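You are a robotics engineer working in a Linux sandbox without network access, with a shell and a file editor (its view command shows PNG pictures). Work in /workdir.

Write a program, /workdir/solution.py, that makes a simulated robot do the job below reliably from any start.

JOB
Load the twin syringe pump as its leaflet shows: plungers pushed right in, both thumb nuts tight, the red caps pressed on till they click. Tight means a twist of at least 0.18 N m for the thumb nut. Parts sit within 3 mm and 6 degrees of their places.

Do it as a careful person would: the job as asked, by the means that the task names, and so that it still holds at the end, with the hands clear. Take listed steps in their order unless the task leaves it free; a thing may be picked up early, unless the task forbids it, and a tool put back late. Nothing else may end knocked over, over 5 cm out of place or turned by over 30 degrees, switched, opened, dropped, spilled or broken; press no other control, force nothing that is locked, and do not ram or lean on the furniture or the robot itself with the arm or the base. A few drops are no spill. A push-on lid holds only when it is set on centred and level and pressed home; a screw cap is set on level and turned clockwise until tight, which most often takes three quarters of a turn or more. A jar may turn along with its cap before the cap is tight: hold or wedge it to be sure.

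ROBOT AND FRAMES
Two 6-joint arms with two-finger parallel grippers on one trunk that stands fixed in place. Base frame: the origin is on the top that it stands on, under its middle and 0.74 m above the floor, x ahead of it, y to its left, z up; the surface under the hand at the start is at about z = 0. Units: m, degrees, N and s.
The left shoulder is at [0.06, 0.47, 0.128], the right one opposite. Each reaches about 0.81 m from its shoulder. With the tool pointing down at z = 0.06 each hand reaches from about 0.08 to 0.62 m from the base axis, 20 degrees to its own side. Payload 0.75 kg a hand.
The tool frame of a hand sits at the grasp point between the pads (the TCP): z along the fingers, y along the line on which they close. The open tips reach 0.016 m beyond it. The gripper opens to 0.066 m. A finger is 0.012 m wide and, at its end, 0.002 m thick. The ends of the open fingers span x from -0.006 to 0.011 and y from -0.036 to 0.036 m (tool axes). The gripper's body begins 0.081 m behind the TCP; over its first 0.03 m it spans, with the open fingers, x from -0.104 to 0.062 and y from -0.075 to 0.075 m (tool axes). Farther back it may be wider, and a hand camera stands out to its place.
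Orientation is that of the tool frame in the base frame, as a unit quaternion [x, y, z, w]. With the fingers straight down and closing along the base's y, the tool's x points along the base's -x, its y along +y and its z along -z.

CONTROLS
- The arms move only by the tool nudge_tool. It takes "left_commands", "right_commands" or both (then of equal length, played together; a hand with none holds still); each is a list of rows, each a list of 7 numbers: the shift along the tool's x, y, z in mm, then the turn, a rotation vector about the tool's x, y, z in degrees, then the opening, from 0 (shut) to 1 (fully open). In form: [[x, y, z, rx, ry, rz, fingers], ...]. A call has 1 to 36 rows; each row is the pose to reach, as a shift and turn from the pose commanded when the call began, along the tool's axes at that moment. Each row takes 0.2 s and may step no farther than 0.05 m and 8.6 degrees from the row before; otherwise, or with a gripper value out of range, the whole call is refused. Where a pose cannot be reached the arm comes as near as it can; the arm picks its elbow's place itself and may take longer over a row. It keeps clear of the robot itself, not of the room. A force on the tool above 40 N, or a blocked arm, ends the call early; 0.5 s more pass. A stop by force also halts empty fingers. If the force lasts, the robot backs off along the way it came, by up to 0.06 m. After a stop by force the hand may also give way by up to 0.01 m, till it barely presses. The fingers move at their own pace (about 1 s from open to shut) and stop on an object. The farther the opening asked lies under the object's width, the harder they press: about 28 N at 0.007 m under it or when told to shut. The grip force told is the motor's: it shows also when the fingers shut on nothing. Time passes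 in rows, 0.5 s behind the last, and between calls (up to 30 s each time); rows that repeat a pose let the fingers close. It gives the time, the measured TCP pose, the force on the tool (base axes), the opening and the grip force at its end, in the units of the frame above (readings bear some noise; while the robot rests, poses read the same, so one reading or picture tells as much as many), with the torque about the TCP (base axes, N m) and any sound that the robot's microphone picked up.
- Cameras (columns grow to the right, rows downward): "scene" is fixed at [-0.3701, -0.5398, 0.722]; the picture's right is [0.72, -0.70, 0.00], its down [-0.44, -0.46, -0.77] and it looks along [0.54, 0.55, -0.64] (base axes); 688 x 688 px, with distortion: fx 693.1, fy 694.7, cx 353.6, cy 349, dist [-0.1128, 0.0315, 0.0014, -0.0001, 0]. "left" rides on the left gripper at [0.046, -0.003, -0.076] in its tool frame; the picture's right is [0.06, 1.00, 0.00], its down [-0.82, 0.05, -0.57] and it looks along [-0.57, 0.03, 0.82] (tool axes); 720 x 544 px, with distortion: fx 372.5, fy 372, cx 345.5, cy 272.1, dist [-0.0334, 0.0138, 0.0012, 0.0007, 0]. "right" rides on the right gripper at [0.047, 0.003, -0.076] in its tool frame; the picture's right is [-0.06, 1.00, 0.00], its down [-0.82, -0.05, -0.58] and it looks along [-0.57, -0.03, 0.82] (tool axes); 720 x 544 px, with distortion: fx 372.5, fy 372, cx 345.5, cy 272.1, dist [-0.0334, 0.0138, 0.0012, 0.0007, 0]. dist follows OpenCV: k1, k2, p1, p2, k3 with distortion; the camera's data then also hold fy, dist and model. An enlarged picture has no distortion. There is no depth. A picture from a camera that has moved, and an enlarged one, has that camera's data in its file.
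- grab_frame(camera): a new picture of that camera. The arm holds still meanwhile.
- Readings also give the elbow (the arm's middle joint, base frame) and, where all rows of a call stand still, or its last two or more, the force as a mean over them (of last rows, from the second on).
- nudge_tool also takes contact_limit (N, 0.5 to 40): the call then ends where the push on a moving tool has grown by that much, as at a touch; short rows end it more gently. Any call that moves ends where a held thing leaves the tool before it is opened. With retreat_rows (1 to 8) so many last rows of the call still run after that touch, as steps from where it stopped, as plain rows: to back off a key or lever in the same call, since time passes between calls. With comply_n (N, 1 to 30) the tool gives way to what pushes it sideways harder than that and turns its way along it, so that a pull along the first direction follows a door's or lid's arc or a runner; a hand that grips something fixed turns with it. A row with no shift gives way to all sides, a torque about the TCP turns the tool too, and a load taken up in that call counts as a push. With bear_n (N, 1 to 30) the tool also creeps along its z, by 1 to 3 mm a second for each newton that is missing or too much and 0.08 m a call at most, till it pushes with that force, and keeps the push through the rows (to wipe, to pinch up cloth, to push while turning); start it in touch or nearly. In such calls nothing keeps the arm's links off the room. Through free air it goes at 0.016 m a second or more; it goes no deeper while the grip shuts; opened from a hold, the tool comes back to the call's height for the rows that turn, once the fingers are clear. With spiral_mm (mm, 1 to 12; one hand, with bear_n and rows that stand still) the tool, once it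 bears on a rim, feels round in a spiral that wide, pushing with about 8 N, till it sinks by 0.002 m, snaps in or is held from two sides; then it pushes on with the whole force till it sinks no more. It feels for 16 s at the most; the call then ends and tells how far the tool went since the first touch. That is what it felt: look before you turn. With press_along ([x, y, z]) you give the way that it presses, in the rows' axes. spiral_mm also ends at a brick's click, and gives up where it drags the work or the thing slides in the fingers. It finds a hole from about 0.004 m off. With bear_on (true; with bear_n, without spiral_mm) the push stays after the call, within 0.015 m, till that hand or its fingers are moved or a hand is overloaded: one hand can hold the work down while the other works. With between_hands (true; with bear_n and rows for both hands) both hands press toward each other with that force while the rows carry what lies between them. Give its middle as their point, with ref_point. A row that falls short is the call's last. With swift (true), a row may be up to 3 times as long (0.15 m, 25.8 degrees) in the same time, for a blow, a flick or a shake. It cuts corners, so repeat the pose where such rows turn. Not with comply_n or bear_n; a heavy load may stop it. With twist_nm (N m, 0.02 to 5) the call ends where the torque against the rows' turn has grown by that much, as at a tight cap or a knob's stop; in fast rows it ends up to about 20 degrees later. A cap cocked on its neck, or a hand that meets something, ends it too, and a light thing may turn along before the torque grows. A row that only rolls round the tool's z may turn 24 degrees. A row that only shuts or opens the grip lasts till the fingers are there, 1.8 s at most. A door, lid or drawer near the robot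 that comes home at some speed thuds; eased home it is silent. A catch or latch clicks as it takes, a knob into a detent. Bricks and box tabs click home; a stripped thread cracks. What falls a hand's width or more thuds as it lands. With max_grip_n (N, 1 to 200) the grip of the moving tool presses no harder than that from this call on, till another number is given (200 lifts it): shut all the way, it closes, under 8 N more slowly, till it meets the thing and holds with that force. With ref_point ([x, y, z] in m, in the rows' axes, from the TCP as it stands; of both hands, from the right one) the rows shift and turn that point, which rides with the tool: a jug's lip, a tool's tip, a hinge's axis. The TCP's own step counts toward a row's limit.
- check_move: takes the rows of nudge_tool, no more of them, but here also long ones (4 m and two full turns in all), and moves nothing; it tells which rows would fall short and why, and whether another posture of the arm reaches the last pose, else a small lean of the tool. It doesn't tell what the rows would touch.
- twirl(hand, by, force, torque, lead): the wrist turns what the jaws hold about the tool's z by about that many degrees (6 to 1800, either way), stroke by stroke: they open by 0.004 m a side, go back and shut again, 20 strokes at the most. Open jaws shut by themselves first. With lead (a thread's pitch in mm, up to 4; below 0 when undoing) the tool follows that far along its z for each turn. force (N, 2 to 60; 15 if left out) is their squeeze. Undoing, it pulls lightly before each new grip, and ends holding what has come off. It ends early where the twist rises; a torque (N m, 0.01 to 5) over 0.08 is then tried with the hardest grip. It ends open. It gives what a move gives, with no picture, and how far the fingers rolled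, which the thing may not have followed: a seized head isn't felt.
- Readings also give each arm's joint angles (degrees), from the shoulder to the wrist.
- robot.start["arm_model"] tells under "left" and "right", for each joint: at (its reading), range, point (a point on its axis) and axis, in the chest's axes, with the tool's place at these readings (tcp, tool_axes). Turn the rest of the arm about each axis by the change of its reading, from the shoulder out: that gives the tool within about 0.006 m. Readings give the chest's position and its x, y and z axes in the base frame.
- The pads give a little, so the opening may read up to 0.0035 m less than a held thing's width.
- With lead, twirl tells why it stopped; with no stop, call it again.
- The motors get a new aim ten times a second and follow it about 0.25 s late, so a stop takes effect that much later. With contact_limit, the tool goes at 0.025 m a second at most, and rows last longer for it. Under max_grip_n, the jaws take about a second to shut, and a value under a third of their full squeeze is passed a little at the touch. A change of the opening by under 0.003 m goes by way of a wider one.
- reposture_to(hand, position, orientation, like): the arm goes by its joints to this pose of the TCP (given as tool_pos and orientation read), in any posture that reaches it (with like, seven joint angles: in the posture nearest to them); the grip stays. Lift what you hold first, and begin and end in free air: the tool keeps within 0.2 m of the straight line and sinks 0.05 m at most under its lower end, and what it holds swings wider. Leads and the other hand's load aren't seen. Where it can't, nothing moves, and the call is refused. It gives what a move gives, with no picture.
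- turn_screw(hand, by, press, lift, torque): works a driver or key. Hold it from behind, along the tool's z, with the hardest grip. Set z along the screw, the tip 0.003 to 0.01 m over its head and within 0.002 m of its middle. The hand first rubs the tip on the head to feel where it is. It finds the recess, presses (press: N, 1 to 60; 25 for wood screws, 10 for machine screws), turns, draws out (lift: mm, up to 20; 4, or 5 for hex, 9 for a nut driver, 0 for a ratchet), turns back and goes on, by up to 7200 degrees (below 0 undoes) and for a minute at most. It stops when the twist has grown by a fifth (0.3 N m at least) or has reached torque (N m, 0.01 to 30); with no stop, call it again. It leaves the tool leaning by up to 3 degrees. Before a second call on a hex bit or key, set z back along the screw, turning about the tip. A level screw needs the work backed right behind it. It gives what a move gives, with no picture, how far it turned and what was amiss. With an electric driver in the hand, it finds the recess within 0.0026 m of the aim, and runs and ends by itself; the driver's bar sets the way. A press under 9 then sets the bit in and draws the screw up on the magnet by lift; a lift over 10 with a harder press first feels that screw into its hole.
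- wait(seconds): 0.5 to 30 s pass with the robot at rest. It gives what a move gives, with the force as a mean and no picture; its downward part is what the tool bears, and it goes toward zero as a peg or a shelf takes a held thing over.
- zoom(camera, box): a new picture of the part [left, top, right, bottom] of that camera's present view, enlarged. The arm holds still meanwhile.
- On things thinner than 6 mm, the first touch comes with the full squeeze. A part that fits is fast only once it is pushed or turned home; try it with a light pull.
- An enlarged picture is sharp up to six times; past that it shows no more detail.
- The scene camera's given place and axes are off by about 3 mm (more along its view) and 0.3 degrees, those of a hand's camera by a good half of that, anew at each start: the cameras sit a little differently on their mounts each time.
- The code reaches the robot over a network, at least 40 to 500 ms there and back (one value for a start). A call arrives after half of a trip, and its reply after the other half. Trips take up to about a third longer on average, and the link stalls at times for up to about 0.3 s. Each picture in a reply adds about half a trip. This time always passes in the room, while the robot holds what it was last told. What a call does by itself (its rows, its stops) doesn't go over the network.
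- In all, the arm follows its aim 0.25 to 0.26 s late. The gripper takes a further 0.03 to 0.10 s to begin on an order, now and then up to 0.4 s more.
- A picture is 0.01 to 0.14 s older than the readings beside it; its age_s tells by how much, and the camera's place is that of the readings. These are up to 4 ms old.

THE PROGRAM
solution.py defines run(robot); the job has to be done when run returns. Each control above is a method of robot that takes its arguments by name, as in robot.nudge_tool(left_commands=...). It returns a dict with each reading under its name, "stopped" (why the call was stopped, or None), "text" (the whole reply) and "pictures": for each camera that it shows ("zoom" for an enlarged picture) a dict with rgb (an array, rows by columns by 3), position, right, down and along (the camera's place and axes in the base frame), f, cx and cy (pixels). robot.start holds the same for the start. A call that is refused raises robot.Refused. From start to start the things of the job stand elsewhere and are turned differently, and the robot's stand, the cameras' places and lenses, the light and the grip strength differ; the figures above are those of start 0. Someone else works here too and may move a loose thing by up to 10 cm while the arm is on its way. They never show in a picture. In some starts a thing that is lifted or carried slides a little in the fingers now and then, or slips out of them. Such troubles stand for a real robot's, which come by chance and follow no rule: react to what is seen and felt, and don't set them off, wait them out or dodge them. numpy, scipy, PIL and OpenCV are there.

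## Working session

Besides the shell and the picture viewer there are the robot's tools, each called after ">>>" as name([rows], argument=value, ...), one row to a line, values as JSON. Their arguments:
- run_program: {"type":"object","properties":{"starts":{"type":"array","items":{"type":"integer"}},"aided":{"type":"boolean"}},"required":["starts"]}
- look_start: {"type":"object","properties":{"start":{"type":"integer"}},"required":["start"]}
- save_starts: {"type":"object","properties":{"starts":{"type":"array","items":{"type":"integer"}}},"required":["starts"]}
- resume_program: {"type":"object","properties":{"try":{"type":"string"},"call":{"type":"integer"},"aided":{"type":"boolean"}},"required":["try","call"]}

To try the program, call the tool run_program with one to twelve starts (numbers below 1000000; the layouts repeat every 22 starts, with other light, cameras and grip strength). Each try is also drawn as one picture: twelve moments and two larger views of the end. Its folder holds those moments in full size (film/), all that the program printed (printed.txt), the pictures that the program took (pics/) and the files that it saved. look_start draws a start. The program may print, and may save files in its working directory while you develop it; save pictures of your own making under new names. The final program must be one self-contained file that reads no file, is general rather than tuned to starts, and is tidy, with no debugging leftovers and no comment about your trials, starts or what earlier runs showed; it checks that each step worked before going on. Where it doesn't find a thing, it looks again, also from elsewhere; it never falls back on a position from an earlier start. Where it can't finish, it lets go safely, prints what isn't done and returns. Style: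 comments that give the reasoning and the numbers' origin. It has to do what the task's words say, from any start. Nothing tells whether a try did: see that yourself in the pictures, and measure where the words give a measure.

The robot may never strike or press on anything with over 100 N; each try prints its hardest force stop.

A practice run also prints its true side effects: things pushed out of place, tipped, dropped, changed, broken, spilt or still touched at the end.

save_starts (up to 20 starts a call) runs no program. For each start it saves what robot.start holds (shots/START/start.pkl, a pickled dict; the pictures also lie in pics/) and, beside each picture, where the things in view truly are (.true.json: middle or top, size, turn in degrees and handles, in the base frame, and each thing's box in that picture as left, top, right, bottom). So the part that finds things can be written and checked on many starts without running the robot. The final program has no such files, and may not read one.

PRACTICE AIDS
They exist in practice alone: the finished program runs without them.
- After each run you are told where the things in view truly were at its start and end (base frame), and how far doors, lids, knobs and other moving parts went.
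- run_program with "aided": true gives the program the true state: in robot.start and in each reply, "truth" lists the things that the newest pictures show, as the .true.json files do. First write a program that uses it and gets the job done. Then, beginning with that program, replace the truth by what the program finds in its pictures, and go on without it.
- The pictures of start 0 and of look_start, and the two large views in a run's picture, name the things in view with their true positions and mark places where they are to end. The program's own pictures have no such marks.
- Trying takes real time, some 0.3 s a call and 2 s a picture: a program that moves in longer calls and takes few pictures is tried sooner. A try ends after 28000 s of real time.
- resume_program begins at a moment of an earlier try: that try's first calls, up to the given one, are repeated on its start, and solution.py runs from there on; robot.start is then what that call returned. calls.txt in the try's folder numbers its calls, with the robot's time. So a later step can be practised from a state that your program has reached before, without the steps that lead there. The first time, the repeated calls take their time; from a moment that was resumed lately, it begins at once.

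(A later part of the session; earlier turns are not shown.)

View /workdir/runs/002_start0/pics/001_zoom.png

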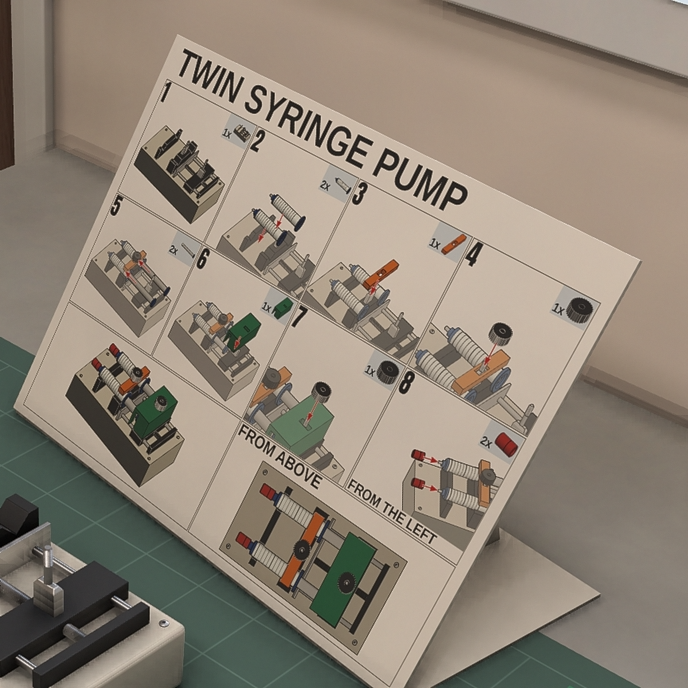

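View /workdir/runs/002_start0/pics/006_zoom.png

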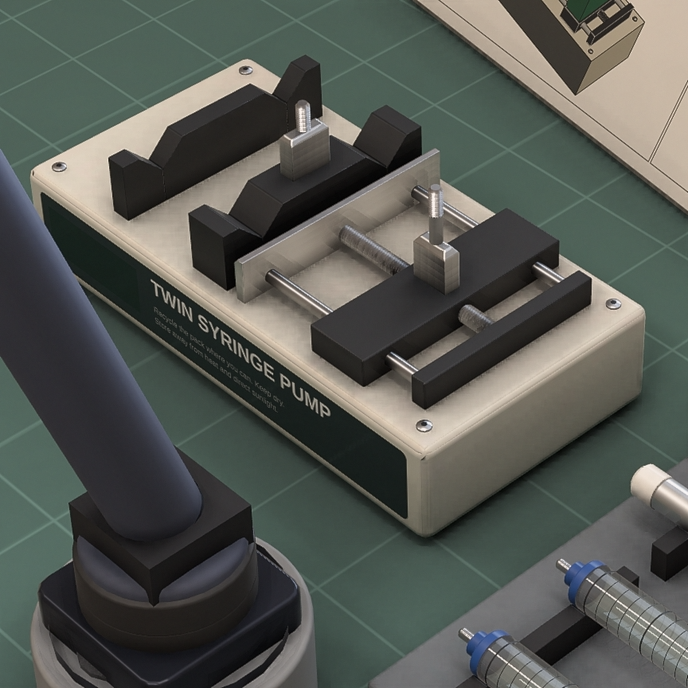

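View /workdir/runs/002_start0/pics/007_zoom.png

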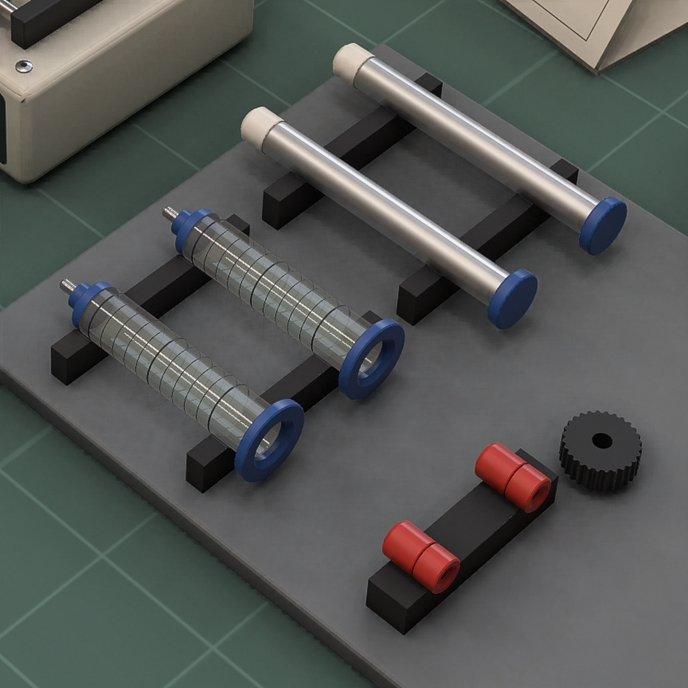

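View /workdir/runs/002_start0/film.png

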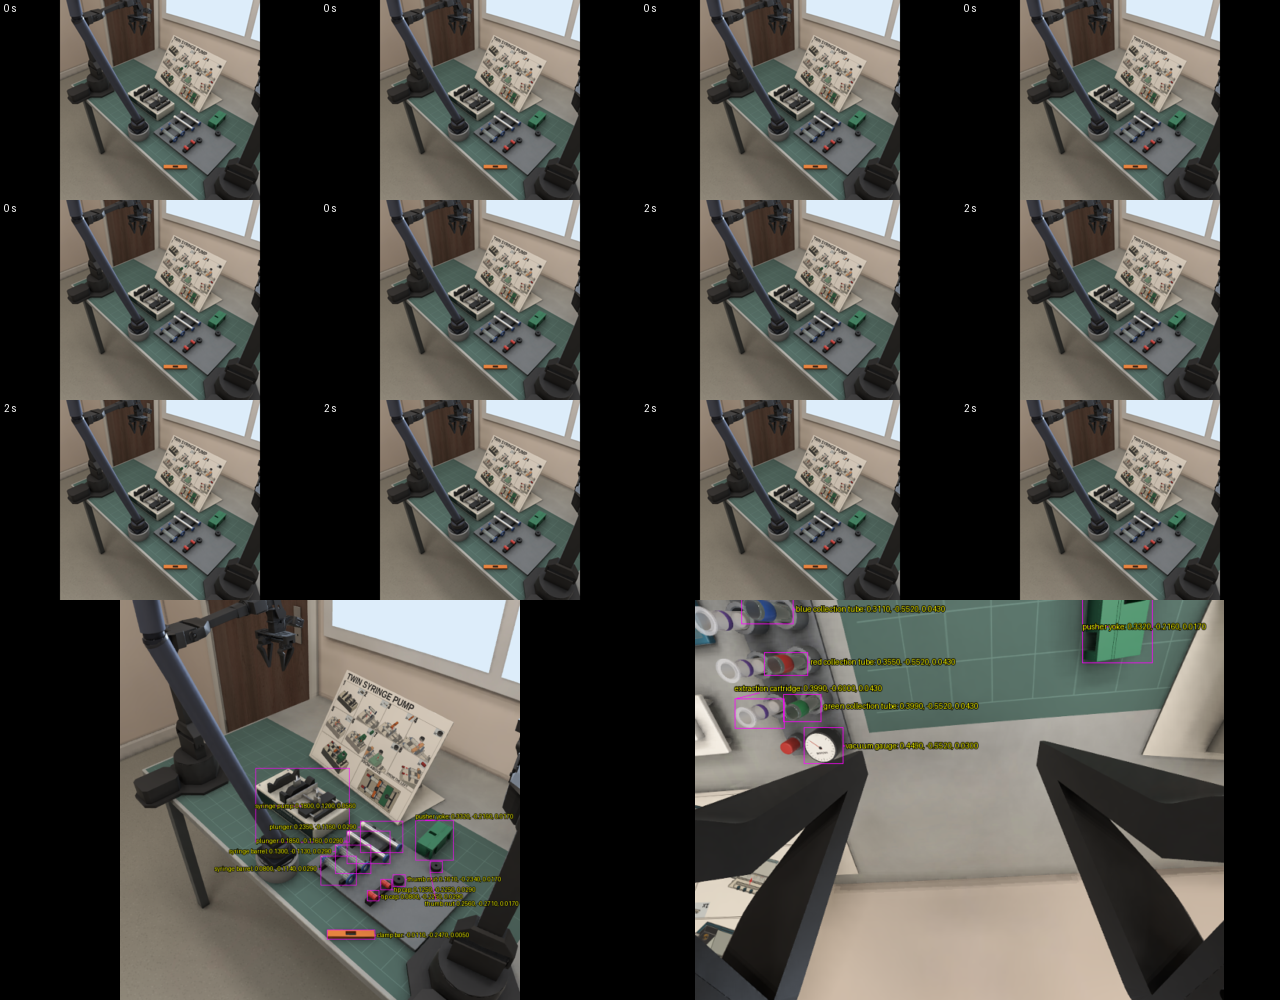

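```bash
cd /workdir; python3 -c "
from PIL import Image
ims=[Image.open(f'runs/002_start0/pics/00{i}_zoom.png') for i in (2,3,4,5)]
W=Image.new('RGB',(1376,1376))
for i,m in enumerate(ims): W.paste(m,((i%2)*688,(i//2)*688))
W.save('/tmp/a.png')
ims=[Image.open(f'runs/002_start0/pics/00{i}_zoom.png') for i in (8,9)]
W=Image.new('RGB',(1376,688))
for i,m in enumerate(ims): W.paste(m,((i%2)*688,(i//2)*688))
W.save('/tmp/b.png')
ims=[Image.open(f'shots/{i}/pics/000_scene.png') for i in range(1,10)]
W=Image.new('RGB',(688*3,688*3))
for i,m in enumerate(ims): W.paste(m,((i%3)*688,(i//3)*688))
W.save('/tmp/c.png')
"
python3 - <<'EOF'
import json,pickle
for s in range(11):
    d=json.load(open(f'/workdir/shots/{s}/pics/000_scene.true.json'))
    st=pickle.load(open(f'/workdir/shots/{s}/start.pkl','rb'))
    print(s, st['pictures']['scene']['position'], st['chest position'], st['left_tool_pos'], st['right_tool_pos'])
    for t in d['things']: print('   ',t['name'],t['centre'],t['size'],t['yaw'],t['tilt'])
EOF
```

```text
0 [-0.3701 -0.5398  0.722 ] [-0.0, 0.0, 0.128] [0.3956, 0.4721, 0.2686] [0.3916, -0.3806, 0.2753]
    syringe pump [0.18, 0.12, 0.056] [0.25, 0.125, 0.112] -90.0 0
    syringe barrel [0.08, -0.114, 0.029] [0.03, 0.03, 0.099] -95.0 90
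    plunger [0.185, -0.116, 0.029] [0.022, 0.022, 0.125] -94.0 90
    syringe barrel [0.13, -0.113, 0.029] [0.03, 0.03, 0.099] -93.0 90
    plunger [0.235, -0.116, 0.029] [0.022, 0.022, 0.125] -78.0 90
    clamp bar [-0.011, -0.247, 0.005] [0.016, 0.096, 0.009] -135.0 0
    pusher yoke [0.332, -0.216, 0.017] [0.044, 0.104, 0.035] 94.0 0
    tip cap [0.08, -0.225, 0.029] [0.013, 0.013, 0.022] 0.0 90
    thumb nut [0.161, -0.234, 0.017] [0.026, 0.026, 0.014] -99.0 0
    tip cap [0.125, -0.225, 0.029] [0.013, 0.013, 0.022] 0.0 90
    thumb nut [0.256, -0.271, 0.017] [0.026, 0.026, 0.014] 79.0 0
    green collection tube [0.399, -0.552, 0.043] [0.016, 0.016, 0.075] -90.0 0
    red collection tube [0.355, -0.552, 0.043] [0.016, 0.016, 0.075] -90.0 0
    vacuum gauge [0.449, -0.552, 0.03] [0.04, 0.04, 0.036] -90.0 0
    blue collection tube [0.311, -0.552, 0.043] [0.016, 0.016, 0.075] -90.0 0
    extraction cartridge [0.399, -0.6, 0.043] [0.022, 0.022, 0.075] -90.0 3
1 [-0.0895 -0.057   1.1374] [0.0, 0.0, 0.128] [0.3951, 0.4712, 0.2021] [0.3947, -0.469, 0.2021]
    syringe pump [0.18, 0.12, 0.056] [0.25, 0.125, 0.112] -90.0 0
    syringe barrel [0.08, -0.114, 0.029] [0.03, 0.03, 0.099] -96.0 90
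    plunger [0.185, -0.117, 0.029] [0.022, 0.022, 0.125] -102.0 90
    syringe barrel [0.13, -0.114, 0.029] [0.03, 0.03, 0.099] -94.0 90
    plunger [0.235, -0.117, 0.029] [0.022, 0.022, 0.125] -87.0 90
    clamp bar [0.065, -0.335, 0.015] [0.016, 0.096, 0.009] 134.0 0
    pusher yoke [0.221, -0.421, 0.017] [0.044, 0.104, 0.035] 69.0 0
    tip cap [0.08, -0.225, 0.029] [0.013, 0.013, 0.022] 0.0 90
    thumb nut [0.168, -0.226, 0.017] [0.026, 0.026, 0.014] -76.0 0
    tip cap [0.125, -0.225, 0.029] [0.013, 0.013, 0.022] 0.0 90
    thumb nut [0.326, -0.27, 0.007] [0.026, 0.026, 0.014] 10.0 0
    green collection tube [0.399, -0.552, 0.043] [0.016, 0.016, 0.075] -90.0 0
    red collection tube [0.355, -0.552, 0.043] [0.016, 0.016, 0.075] -90.0 0
    vacuum gauge [0.449, -0.552, 0.03] [0.04, 0.04, 0.036] -90.0 0
    extraction cartridge [0.399, -0.6, 0.043] [0.022, 0.022, 0.075] -90.0 3
    blue collection tube [0.311, -0.552, 0.043] [0.016, 0.016, 0.075] -90.0 0
2 [-0.0919 -0.0784  1.0631] [0.0, 0.0001, 0.1282] [0.2998, 0.471, 0.3248] [0.2663, -0.234, 0.3296]
    syringe pump [0.18, 0.12, 0.056] [0.25, 0.125, 0.112] -90.0 0
    syringe barrel [0.112, -0.102, 0.029] [0.03, 0.03, 0.099] -97.0 90
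    plunger [0.217, -0.108, 0.029] [0.022, 0.022, 0.125] -101.0 90
    syringe barrel [0.162, -0.104, 0.029] [0.03, 0.03, 0.099] -95.0 90
    plunger [0.267, -0.11, 0.029] [0.022, 0.022, 0.125] -79.0 90
    clamp bar [0.012, -0.29, 0.005] [0.016, 0.096, 0.009] -138.0 0
    pusher yoke [0.345, -0.249, 0.017] [0.044, 0.104, 0.035] 30.0 0
    tip cap [0.108, -0.213, 0.029] [0.013, 0.013, 0.022] -2.0 90
    thumb nut [0.213, -0.217, 0.017] [0.026, 0.026, 0.014] 88.0 0
    tip cap [0.153, -0.215, 0.029] [0.013, 0.013, 0.022] -2.0 90
    thumb nut [0.314, -0.159, 0.007] [0.026, 0.026, 0.014] -81.0 0
    parts board [0.189, -0.196, 0.013] [0.32, 0.22, 0.025] -92.0 0
    yellow collection tube [0.267, -0.552, 0.043] [0.016, 0.016, 0.075] -90.0 0
    blue collection tube [0.311, -0.552, 0.043] [0.016, 0.016, 0.075] -90.0 0
    red collection tube [0.355, -0.552, 0.043] [0.016, 0.016, 0.075] -90.0 0
3 [-0.2524 -0.245   1.4139] [-0.0001, -0.0001, 0.1279] [0.3962, 0.469, 0.2782] [0.2631, -0.3819, 0.2849]
    syringe pump [0.18, 0.12, 0.056] [0.25, 0.125, 0.112] -90.0 0
    syringe barrel [0.084, -0.107, 0.029] [0.03, 0.03, 0.099] -94.0 90
    plunger [0.189, -0.109, 0.029] [0.022, 0.022, 0.125] -89.0 90
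    syringe barrel [0.134, -0.107, 0.029] [0.03, 0.03, 0.099] -92.0 90
    plunger [0.239, -0.109, 0.029] [0.022, 0.022, 0.125] -70.0 90
    clamp bar [0.096, -0.285, 0.015] [0.016, 0.096, 0.009] -57.0 0
    pusher yoke [0.238, -0.377, 0.025] [0.044, 0.104, 0.035] -126.0 9
    tip cap [0.084, -0.218, 0.029] [0.013, 0.013, 0.022] 0.0 90
    thumb nut [0.189, -0.218, 0.017] [0.026, 0.026, 0.014] 90.0 0
    tip cap [0.129, -0.218, 0.029] [0.013, 0.013, 0.022] 0.0 90
    thumb nut [0.269, -0.239, 0.017] [0.026, 0.026, 0.014] -164.0 0
    yellow collection tube [0.267, -0.552, 0.043] [0.016, 0.016, 0.075] -90.0 0
    blue collection tube [0.311, -0.552, 0.043] [0.016, 0.016, 0.075] -90.0 0
    red collection tube [0.355, -0.552, 0.043] [0.016, 0.016, 0.075] -90.0 0
    extraction cartridge [0.269, -0.599, 0.043] [0.022, 0.022, 0.075] -90.0 3
    extraction cartridge [0.313, -0.599, 0.043] [0.022, 0.022, 0.075] -90.0 3
4 [-0.2715 -0.6213  0.8331] [-0.0, 0.0, 0.1281] [0.3948, 0.4682, 0.202] [0.3945, -0.4687, 0.2021]
    syringe pump [0.18, 0.12, 0.056] [0.25, 0.125, 0.112] -90.0 0
    syringe barrel [0.08, -0.114, 0.029] [0.03, 0.03, 0.099] -95.0 90
    plunger [0.185, -0.117, 0.029] [0.022, 0.022, 0.125] -107.0 90
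    syringe barrel [0.13, -0.114, 0.029] [0.03, 0.03, 0.099] -94.0 90
    plunger [0.235, -0.117, 0.029] [0.022, 0.022, 0.125] -89.0 90
    clamp bar [0.012, -0.285, 0.01] [0.016, 0.096, 0.009] 122.0 7
    pusher yoke [0.145, -0.325, 0.027] [0.044, 0.104, 0.035] 165.0 0
    tip cap [0.08, -0.225, 0.029] [0.013, 0.013, 0.022] 0.0 90
    thumb nut [0.185, -0.225, 0.017] [0.026, 0.026, 0.014] 90.0 0
    tip cap [0.125, -0.225, 0.029] [0.013, 0.013, 0.022] 0.0 90
    green collection tube [0.399, -0.552, 0.043] [0.016, 0.016, 0.075] -90.0 0
    red collection tube [0.355, -0.552, 0.043] [0.016, 0.016, 0.075] -90.0 0
    vacuum gauge [0.449, -0.552, 0.03] [0.04, 0.04, 0.036] -90.0 0
    extraction cartridge [0.399, -0.6, 0.043] [0.022, 0.022, 0.075] -90.0 3
    blue collection tube [0.311, -0.552, 0.043] [0.016, 0.016, 0.075] -90.0 0
    extraction cartridge [0.355, -0.598, 0.043] [0.022, 0.022, 0.075] -90.0 0
5 [-0.2372 -0.1675  1.3317] [-0.0001, -0.0, 0.1278] [0.3246, 0.1394, 0.2339] [0.3037, -0.1798, 0.2347]
    syringe pump [0.18, 0.22, 0.056] [0.25, 0.125, 0.112] -90.0 0
    syringe barrel [0.09, -0.001, 0.029] [0.03, 0.03, 0.099] -96.0 90
    plunger [0.195, -0.005, 0.029] [0.022, 0.022, 0.125] -102.0 90
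    syringe barrel [0.14, -0.001, 0.029] [0.03, 0.03, 0.099] -94.0 90
    plunger [0.245, -0.005, 0.029] [0.022, 0.022, 0.125] -86.0 90
    clamp bar [0.086, -0.185, 0.015] [0.016, 0.096, 0.009] -47.0 0
    pusher yoke [0.214, -0.33, 0.017] [0.044, 0.104, 0.035] 66.0 0
    tip cap [0.089, -0.113, 0.029] [0.013, 0.013, 0.022] 0.0 90
    thumb nut [0.194, -0.113, 0.017] [0.026, 0.026, 0.014] 90.0 0
    tip cap [0.134, -0.113, 0.029] [0.013, 0.013, 0.022] 0.0 90
    thumb nut [0.331, -0.102, 0.007] [0.026, 0.026, 0.014] -61.0 0
    syringe pump leaflet [0.467, 0.109, 0.133] [0.42, 0.193, 0.265] -90.0 0
    parts board [0.169, -0.093, 0.013] [0.32, 0.22, 0.025] -90.0 0
    blue collection tube [0.311, -0.452, 0.043] [0.016, 0.016, 0.075] -90.0 0
    red collection tube [0.355, -0.452, 0.043] [0.016, 0.016, 0.075] -90.0 0
    green collection tube [0.399, -0.452, 0.043] [0.016, 0.016, 0.075] -90.0 0
6 [-0.5055 -0.7689  1.0129] [0.0001, -0.0, 0.1279] [0.3945, 0.4693, 0.2018] [0.2614, -0.3276, 0.3635]
    syringe pump [0.18, 0.12, 0.056] [0.25, 0.125, 0.112] -90.0 0
    syringe barrel [0.089, -0.131, 0.029] [0.03, 0.03, 0.099] -92.0 90
    plunger [0.194, -0.13, 0.029] [0.022, 0.022, 0.125] -81.0 90
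    syringe barrel [0.139, -0.129, 0.029] [0.03, 0.03, 0.099] -91.0 90
    plunger [0.244, -0.129, 0.029] [0.022, 0.022, 0.125] -65.0 90
    clamp bar [-0.01, -0.182, 0.005] [0.016, 0.096, 0.009] -76.0 0
    pusher yoke [0.249, -0.395, 0.025] [0.044, 0.104, 0.035] 51.0 9
    tip cap [0.092, -0.242, 0.029] [0.013, 0.013, 0.022] 2.0 90
    thumb nut [0.189, -0.228, 0.017] [0.026, 0.026, 0.014] 13.0 0
    tip cap [0.137, -0.241, 0.029] [0.013, 0.013, 0.022] 2.0 90
    thumb nut [0.297, -0.178, 0.007] [0.026, 0.026, 0.014] 17.0 0
    parts board [0.171, -0.22, 0.013] [0.32, 0.22, 0.025] -88.0 0
    yellow collection tube [0.267, -0.552, 0.043] [0.016, 0.016, 0.075] -90.0 0
    blue collection tube [0.311, -0.552, 0.043] [0.016, 0.016, 0.075] -90.0 0
    red collection tube [0.355, -0.552, 0.043] [0.016, 0.016, 0.075] -90.0 0
    extraction cartridge [0.269, -0.599, 0.043] [0.022, 0.022, 0.075] -90.0 3
7 [-0.0945 -0.2296  1.0131] [-0.0, 0.0, 0.128] [0.288, 0.006, 0.2328] [0.3794, -0.3944, 0.295]
    syringe pump [0.18, 0.12, 0.056] [0.25, 0.125, 0.112] -90.0 0
    syringe barrel [0.08, -0.114, 0.029] [0.03, 0.03, 0.099] -95.0 90
    plunger [0.185, -0.117, 0.029] [0.022, 0.022, 0.125] -94.0 90
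    syringe barrel [0.13, -0.114, 0.029] [0.03, 0.03, 0.099] -93.0 90
    plunger [0.235, -0.117, 0.029] [0.022, 0.022, 0.125] -77.0 90
    clamp bar [-0.01, -0.246, 0.005] [0.016, 0.096, 0.009] -59.0 0
    pusher yoke [0.33, -0.188, 0.017] [0.044, 0.104, 0.035] 88.0 0
    tip cap [0.08, -0.225, 0.029] [0.013, 0.013, 0.022] 0.0 90
    thumb nut [0.185, -0.225, 0.017] [0.026, 0.026, 0.014] 90.0 0
    tip cap [0.125, -0.225, 0.029] [0.013, 0.013, 0.022] 0.0 90
    thumb nut [0.259, -0.26, 0.017] [0.026, 0.026, 0.014] 108.0 0
    syringe pump leaflet [0.436, 0.156, 0.133] [0.42, 0.193, 0.265] -90.0 0
    green collection tube [0.399, -0.552, 0.043] [0.016, 0.016, 0.075] -90.0 0
    red collection tube [0.355, -0.552, 0.043] [0.016, 0.016, 0.075] -90.0 0
    vacuum gauge [0.449, -0.552, 0.03] [0.04, 0.04, 0.036] -90.0 0
    blue collection tube [0.311, -0.552, 0.043] [0.016, 0.016, 0.075] -90.0 0
8 [-0.1441 -0.0891  1.1255] [0.0002, 0.0001, 0.128] [0.3959, 0.4687, 0.2685] [0.3984, -0.4427, 0.2758]
    syringe pump [0.18, 0.12, 0.056] [0.25, 0.125, 0.112] -90.0 0
    syringe barrel [0.08, -0.114, 0.029] [0.03, 0.03, 0.099] -94.0 90
    plunger [0.185, -0.117, 0.029] [0.022, 0.022, 0.125] -93.0 90
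    syringe barrel [0.13, -0.114, 0.029] [0.03, 0.03, 0.099] -93.0 90
    plunger [0.235, -0.116, 0.029] [0.022, 0.022, 0.125] -75.0 90
    clamp bar [0.097, -0.34, 0.015] [0.016, 0.096, 0.009] 96.0 0
    pusher yoke [0.24, -0.417, 0.022] [0.044, 0.104, 0.035] 179.0 6
    tip cap [0.08, -0.225, 0.029] [0.013, 0.013, 0.022] 0.0 90
    thumb nut [0.167, -0.217, 0.017] [0.026, 0.026, 0.014] -65.0 0
    tip cap [0.125, -0.225, 0.029] [0.013, 0.013, 0.022] 0.0 90
    thumb nut [0.28, -0.325, 0.009] [0.026, 0.026, 0.014] 28.0 23
    green collection tube [0.399, -0.552, 0.043] [0.016, 0.016, 0.075] -90.0 0
    red collection tube [0.355, -0.552, 0.043] [0.016, 0.016, 0.075] -90.0 0
    vacuum gauge [0.449, -0.552, 0.03] [0.04, 0.04, 0.036] -90.0 0
    extraction cartridge [0.399, -0.6, 0.043] [0.022, 0.022, 0.075] -90.0 3
    blue collection tube [0.311, -0.552, 0.043] [0.016, 0.016, 0.075] -90.0 0
9 [-0.2329 -0.3085  1.3845] [-0.0, 0.0001, 0.128] [0.3963, 0.4689, 0.2908] [0.3638, -0.4021, 0.296]
    syringe pump [0.18, 0.12, 0.056] [0.25, 0.125, 0.112] -90.0 0
    syringe barrel [0.08, -0.114, 0.029] [0.03, 0.03, 0.099] -94.0 90
    plunger [0.185, -0.116, 0.029] [0.022, 0.022, 0.125] -86.0 90
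    syringe barrel [0.13, -0.113, 0.029] [0.03, 0.03, 0.099] -93.0 90
    plunger [0.235, -0.116, 0.029] [0.022, 0.022, 0.125] -65.0 90
    clamp bar [-0.017, -0.298, 0.005] [0.016, 0.096, 0.009] 170.0 0
    pusher yoke [0.297, -0.217, 0.022] [0.044, 0.104, 0.035] -8.0 14
    tip cap [0.08, -0.225, 0.029] [0.013, 0.013, 0.022] 0.0 90
    thumb nut [0.185, -0.225, 0.017] [0.026, 0.026, 0.014] 90.0 0
    tip cap [0.125, -0.225, 0.029] [0.013, 0.013, 0.022] 0.0 90
    thumb nut [0.313, -0.307, 0.007] [0.026, 0.026, 0.014] -123.0 0
    red collection tube [0.355, -0.552, 0.043] [0.016, 0.016, 0.075] -90.0 0
    green collection tube [0.399, -0.552, 0.043] [0.016, 0.016, 0.075] -90.0 0
    blue collection tube [0.311, -0.552, 0.043] [0.016, 0.016, 0.075] -90.0 0
    vacuum gauge [0.449, -0.552, 0.03] [0.04, 0.04, 0.036] -90.0 0
    extraction cartridge [0.355, -0.598, 0.043] [0.022, 0.022, 0.075] -90.0 0
10 [-0.295  -0.4939  0.8409] [0.0002, -0.0001, 0.128] [0.3944, 0.4691, 0.2022] [0.2931, -0.4123, 0.3342]
    syringe pump [0.18, 0.12, 0.056] [0.25, 0.125, 0.112] -90.0 0
    syringe barrel [0.08, -0.114, 0.029] [0.03, 0.03, 0.099] -94.0 90
    plunger [0.185, -0.116, 0.029] [0.022, 0.022, 0.125] -83.0 90
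    syringe barrel [0.13, -0.113, 0.029] [0.03, 0.03, 0.099] -93.0 90
    plunger [0.235, -0.116, 0.029] [0.022, 0.022, 0.125] -71.0 90
    clamp bar [0.085, -0.292, 0.015] [0.016, 0.096, 0.009] 85.0 0
    pusher yoke [0.232, -0.339, 0.027] [0.044, 0.104, 0.035] -38.0 0
    tip cap [0.08, -0.225, 0.029] [0.013, 0.013, 0.022] 0.0 90
    thumb nut [0.185, -0.225, 0.017] [0.026, 0.026, 0.014] 90.0 0
    tip cap [0.125, -0.225, 0.029] [0.013, 0.013, 0.022] 0.0 90
    thumb nut [0.308, -0.246, 0.007] [0.026, 0.026, 0.014] -35.0 0
    blue collection tube [0.311, -0.552, 0.043] [0.016, 0.016, 0.075] -90.0 0
    yellow collection tube [0.267, -0.552, 0.043] [0.016, 0.016, 0.075] -90.0 0
    red collection tube [0.355, -0.552, 0.043] [0.016, 0.016, 0.075] -90.0 0
    extraction cartridge [0.313, -0.599, 0.043] [0.022, 0.022, 0.075] -90.0 3
    extraction cartridge [0.269, -0.599, 0.043] [0.022, 0.022, 0.075] -90.0 3
```

View /tmp/a.png

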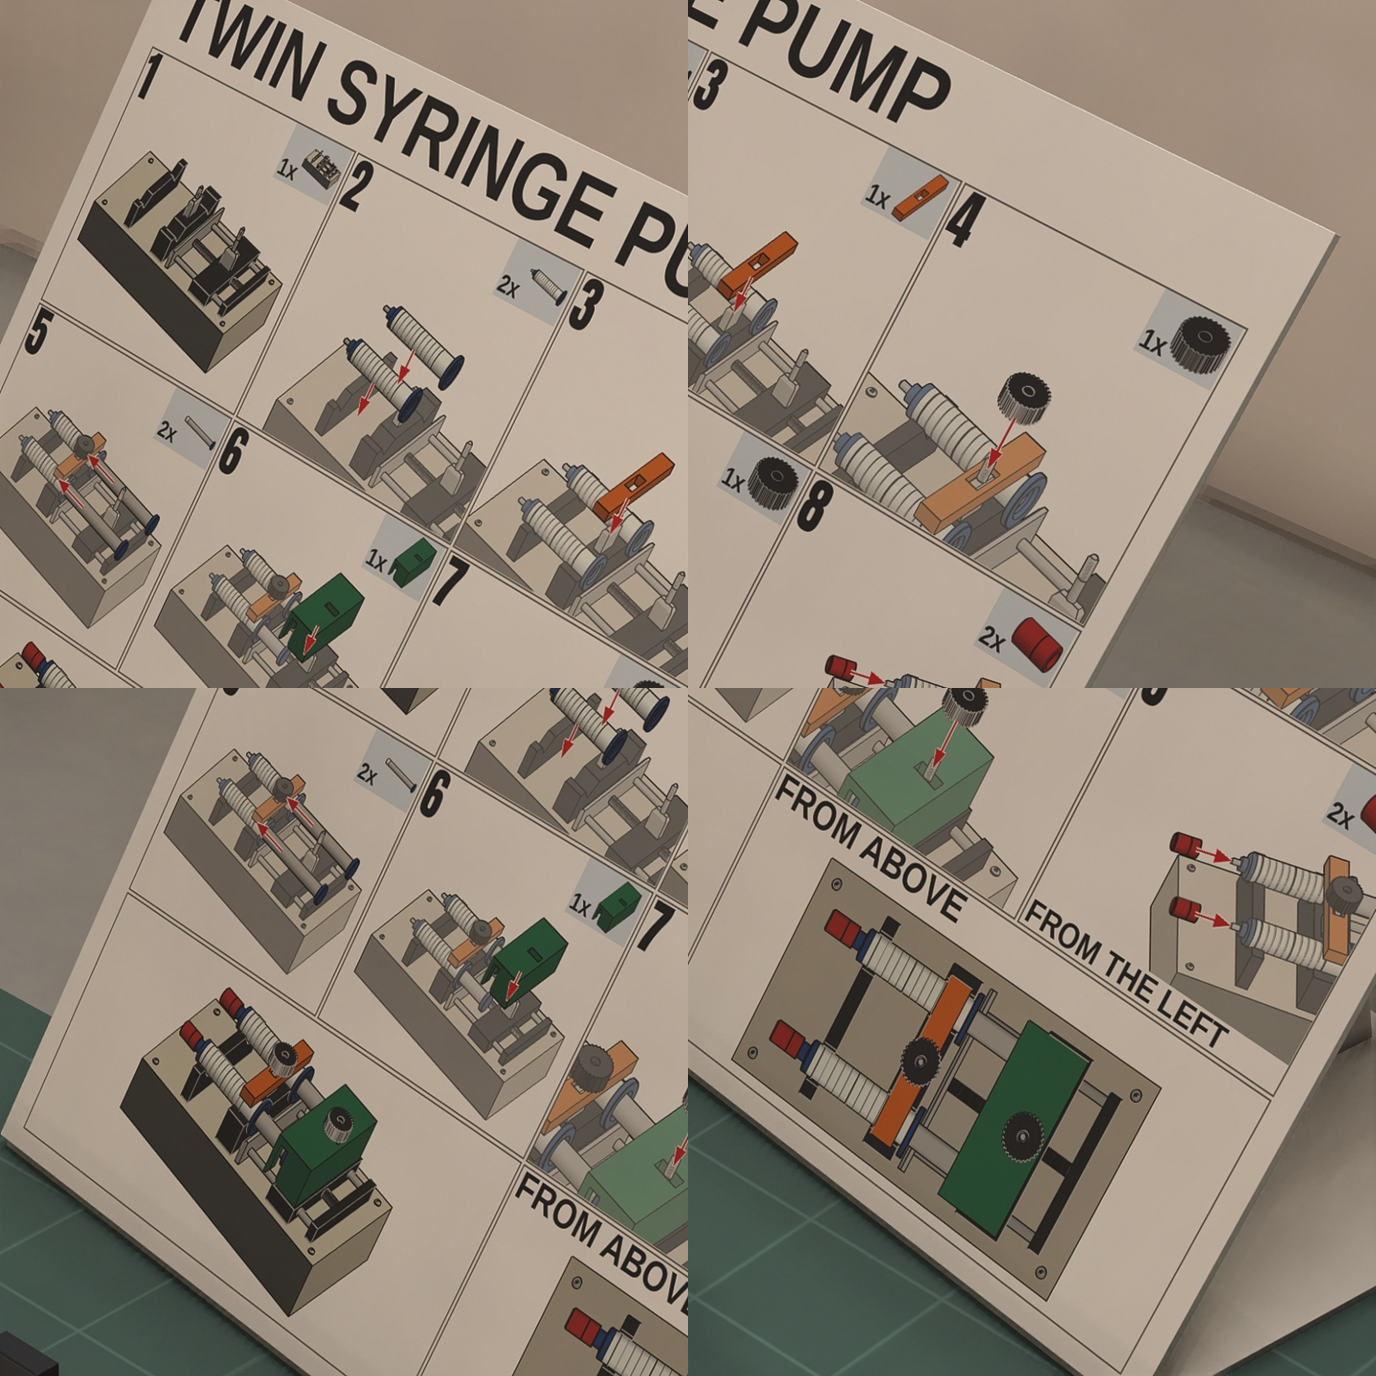

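View /tmp/b.png

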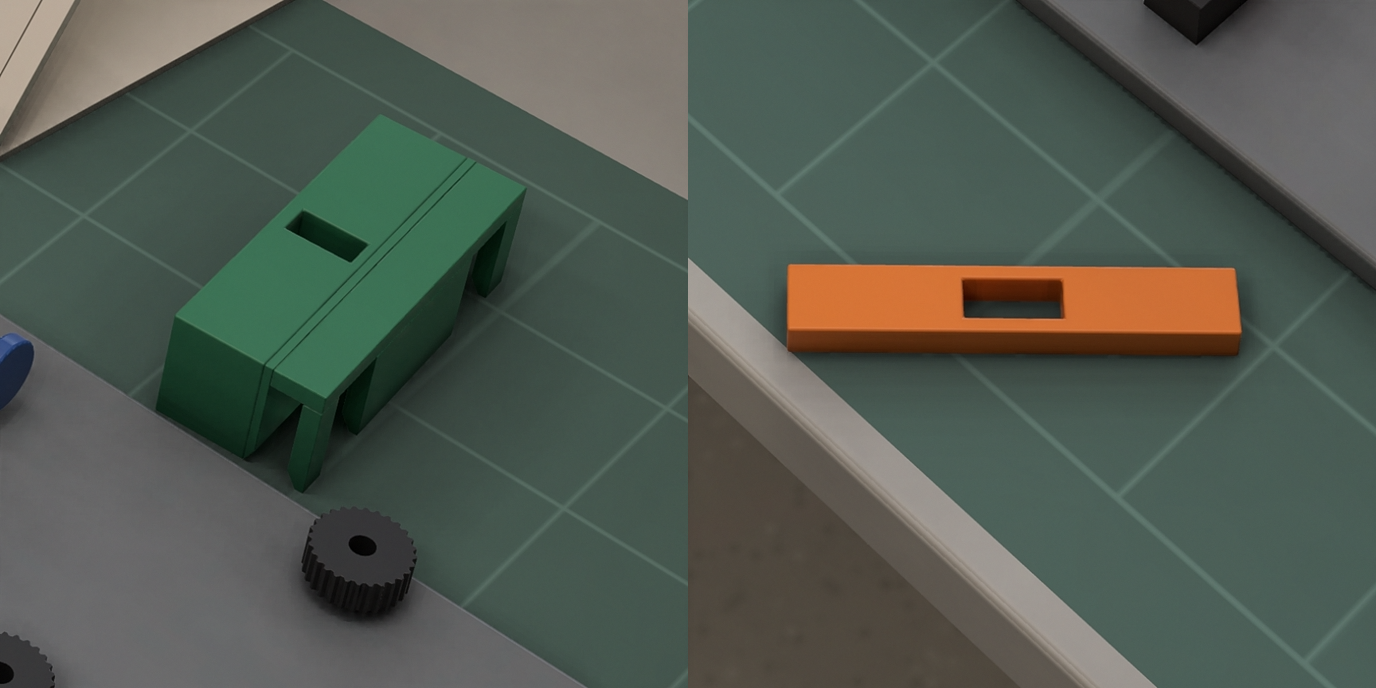

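View /tmp/c.png

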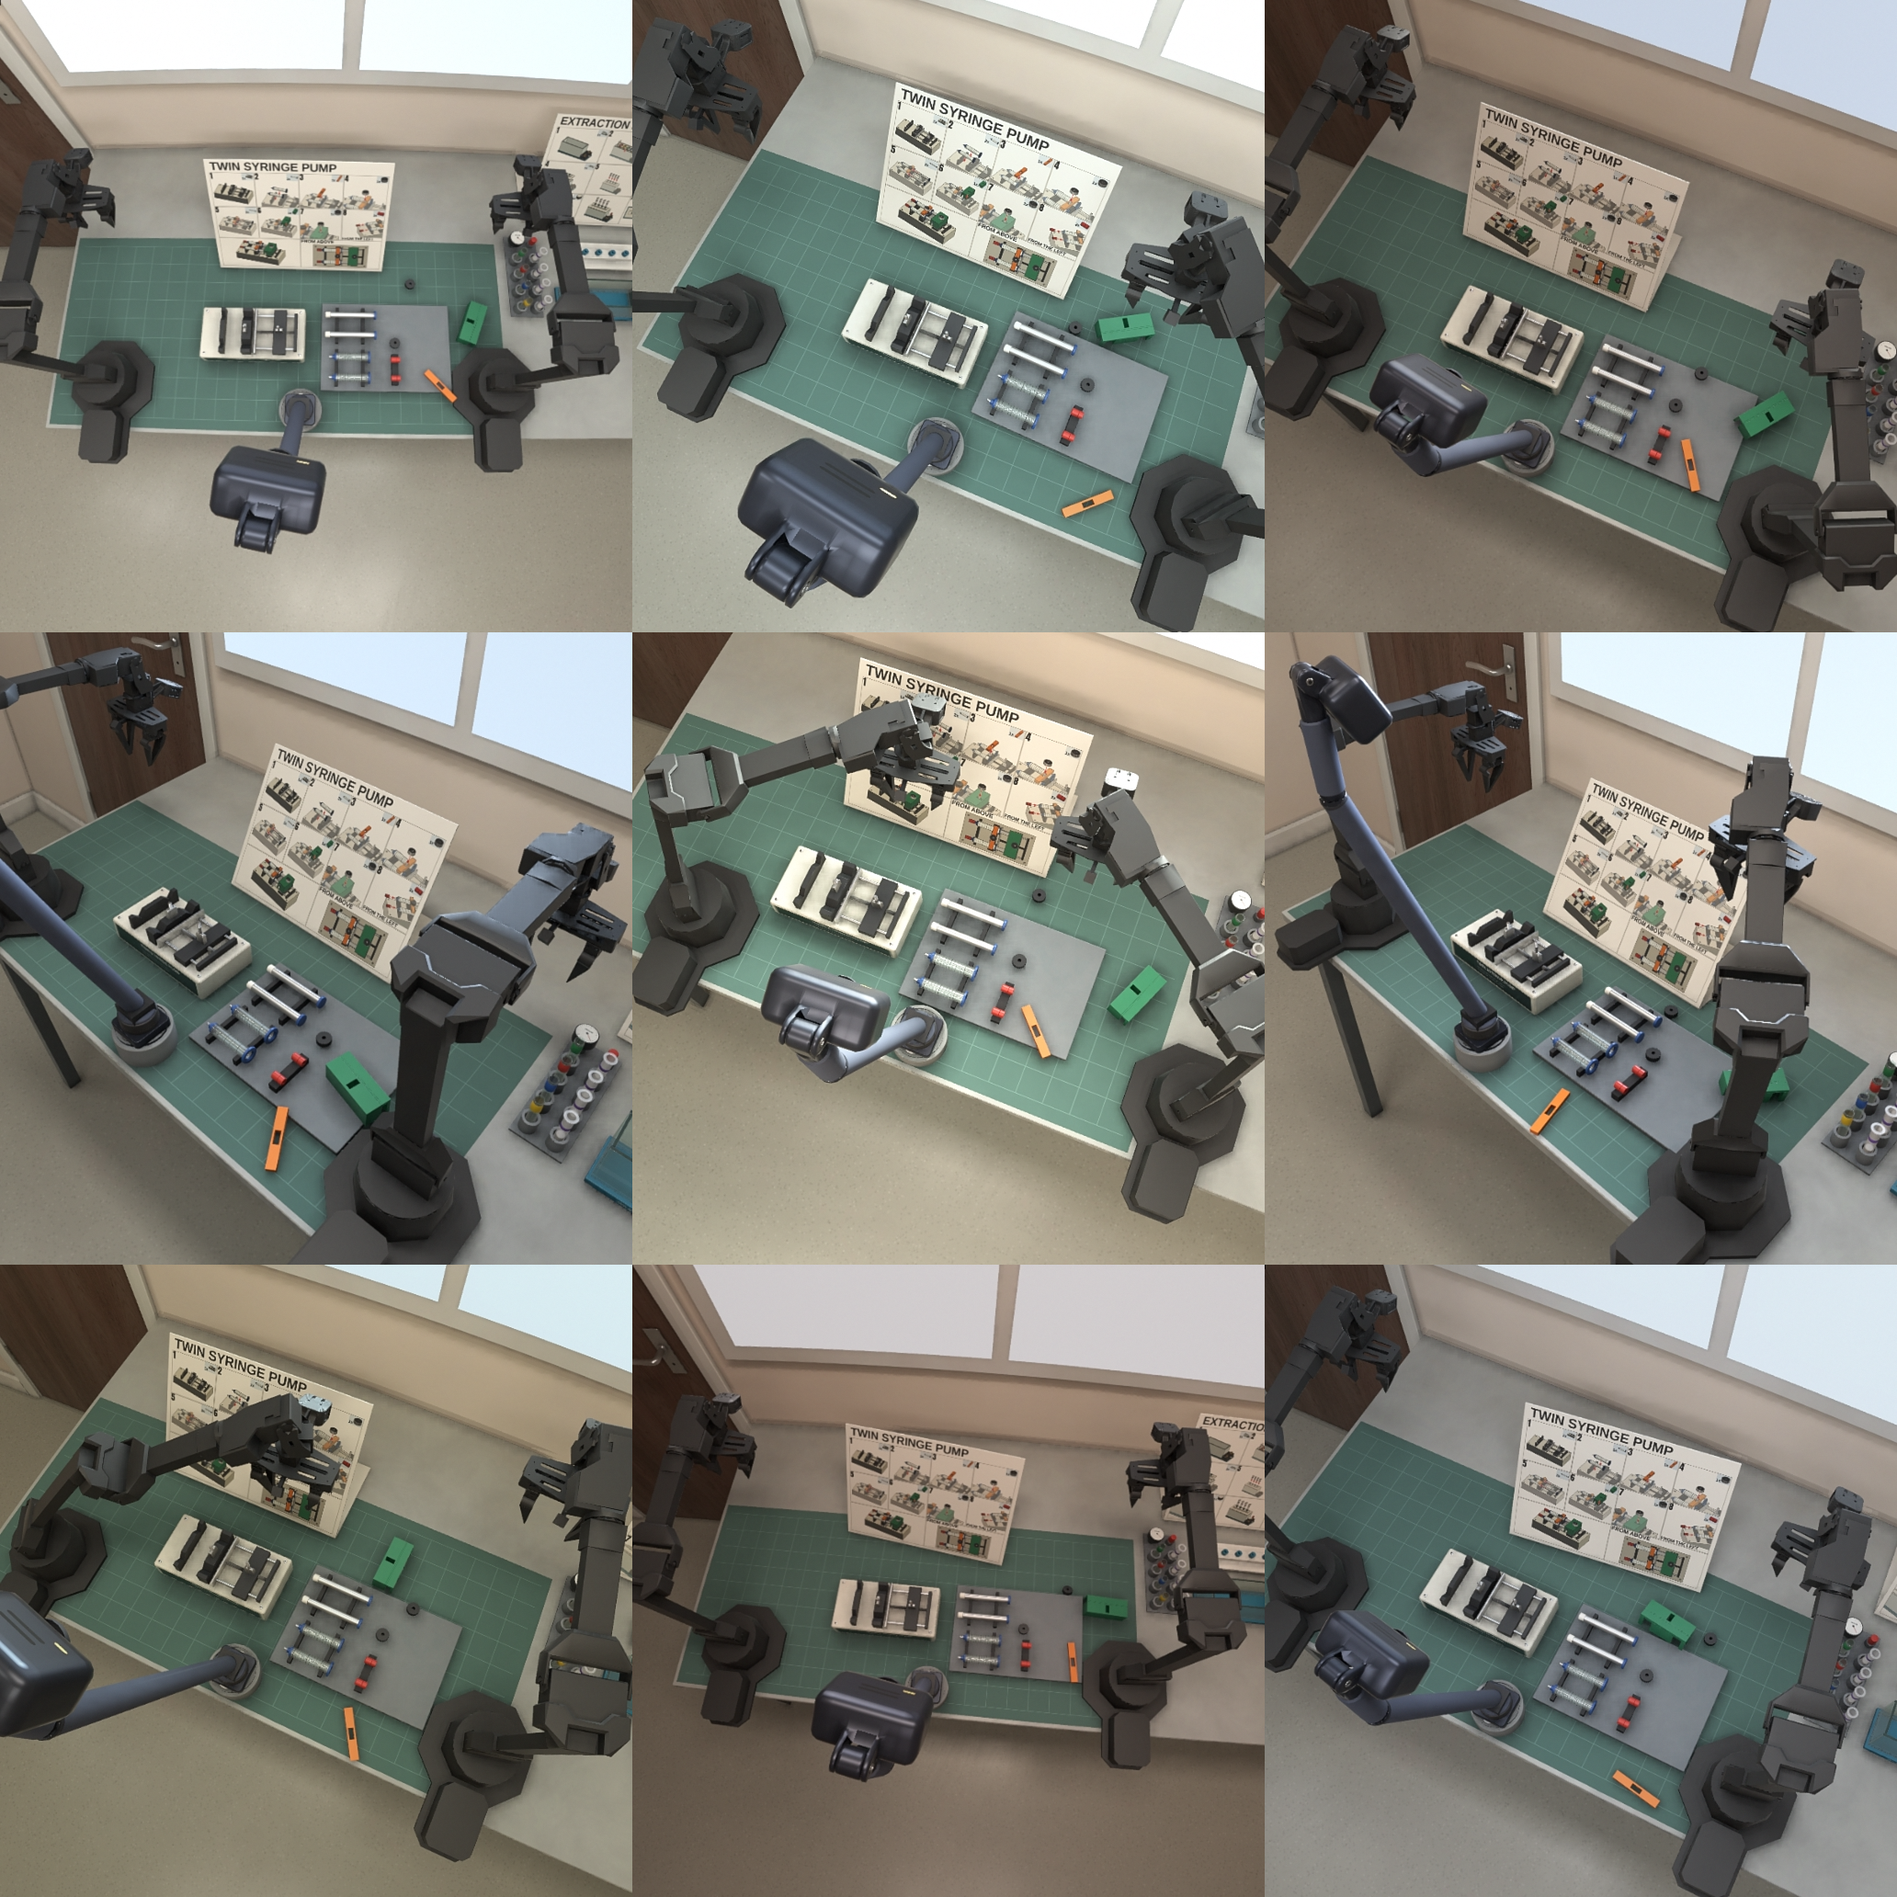

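```bash
mkdir -p /workdir/dev; cd /workdir
cat > solution.py <<'EOF'
import time, os, sys, pickle
import numpy as np
from scipy.spatial.transform import Rotation as Rot

def pose(r,h):
    T=np.eye(4); T[:3,:3]=Rot.from_quat(r[h+'_orientation']).as_matrix(); T[:3,3]=r[h+'_tool_pos']; return T
def run(robot):
    print(os.getcwd(), os.listdir('.'), os.cpu_count(), [m for m in dir(robot) if not m.startswith('_')])
    r=robot.start
    def t(name,f,**k):
        t0=time.time()
        try:
            r=f(**k)
        except robot.Refused as e:
            print('##',name,'REFUSED',e); return None
        print('##',name,round(time.time()-t0,2),list(r.get('pictures',{}).keys()),[x for x in r if x not in robot.start]); print(r['text']); return r
    r=t('nudge',robot.nudge_tool,right_commands=[[20,0,0,0,0,0,1]])
    r=t('wait',robot.wait,seconds=1)
    r=t('check',robot.check_move,right_commands=[[200,0,0,0,0,0,1],[200,700,0,0,0,0,1]])
    R=np.array([[0,-1,0],[-1,0,0],[0,0,-1.]]).T
    r=t('repost',robot.reposture_to,hand='right',position=[0.17,-0.12,0.2],orientation=list(Rot.from_matrix(R).as_quat()))
    r=t('grab',robot.grab_frame,camera='right')
    print({k:v for k,v in r['pictures']['right'].items() if k!='rgb'})
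    r=t('zoom',robot.zoom,camera='right',box=[200,100,500,300])
    print({k:v for k,v in r['pictures']['zoom'].items() if k!='rgb'}, r['pictures']['zoom']['rgb'].shape)
    r=t('nudge',robot.nudge_tool,right_commands=[[0,0,10,0,0,0,1]],contact_limit=5)
    r=t('nudge',robot.nudge_tool,right_commands=[[0,0,0,0,0,0,0]])
    r=t('twirl',robot.twirl,hand='right',by=60)
EOF
```

```text
(no output)
```

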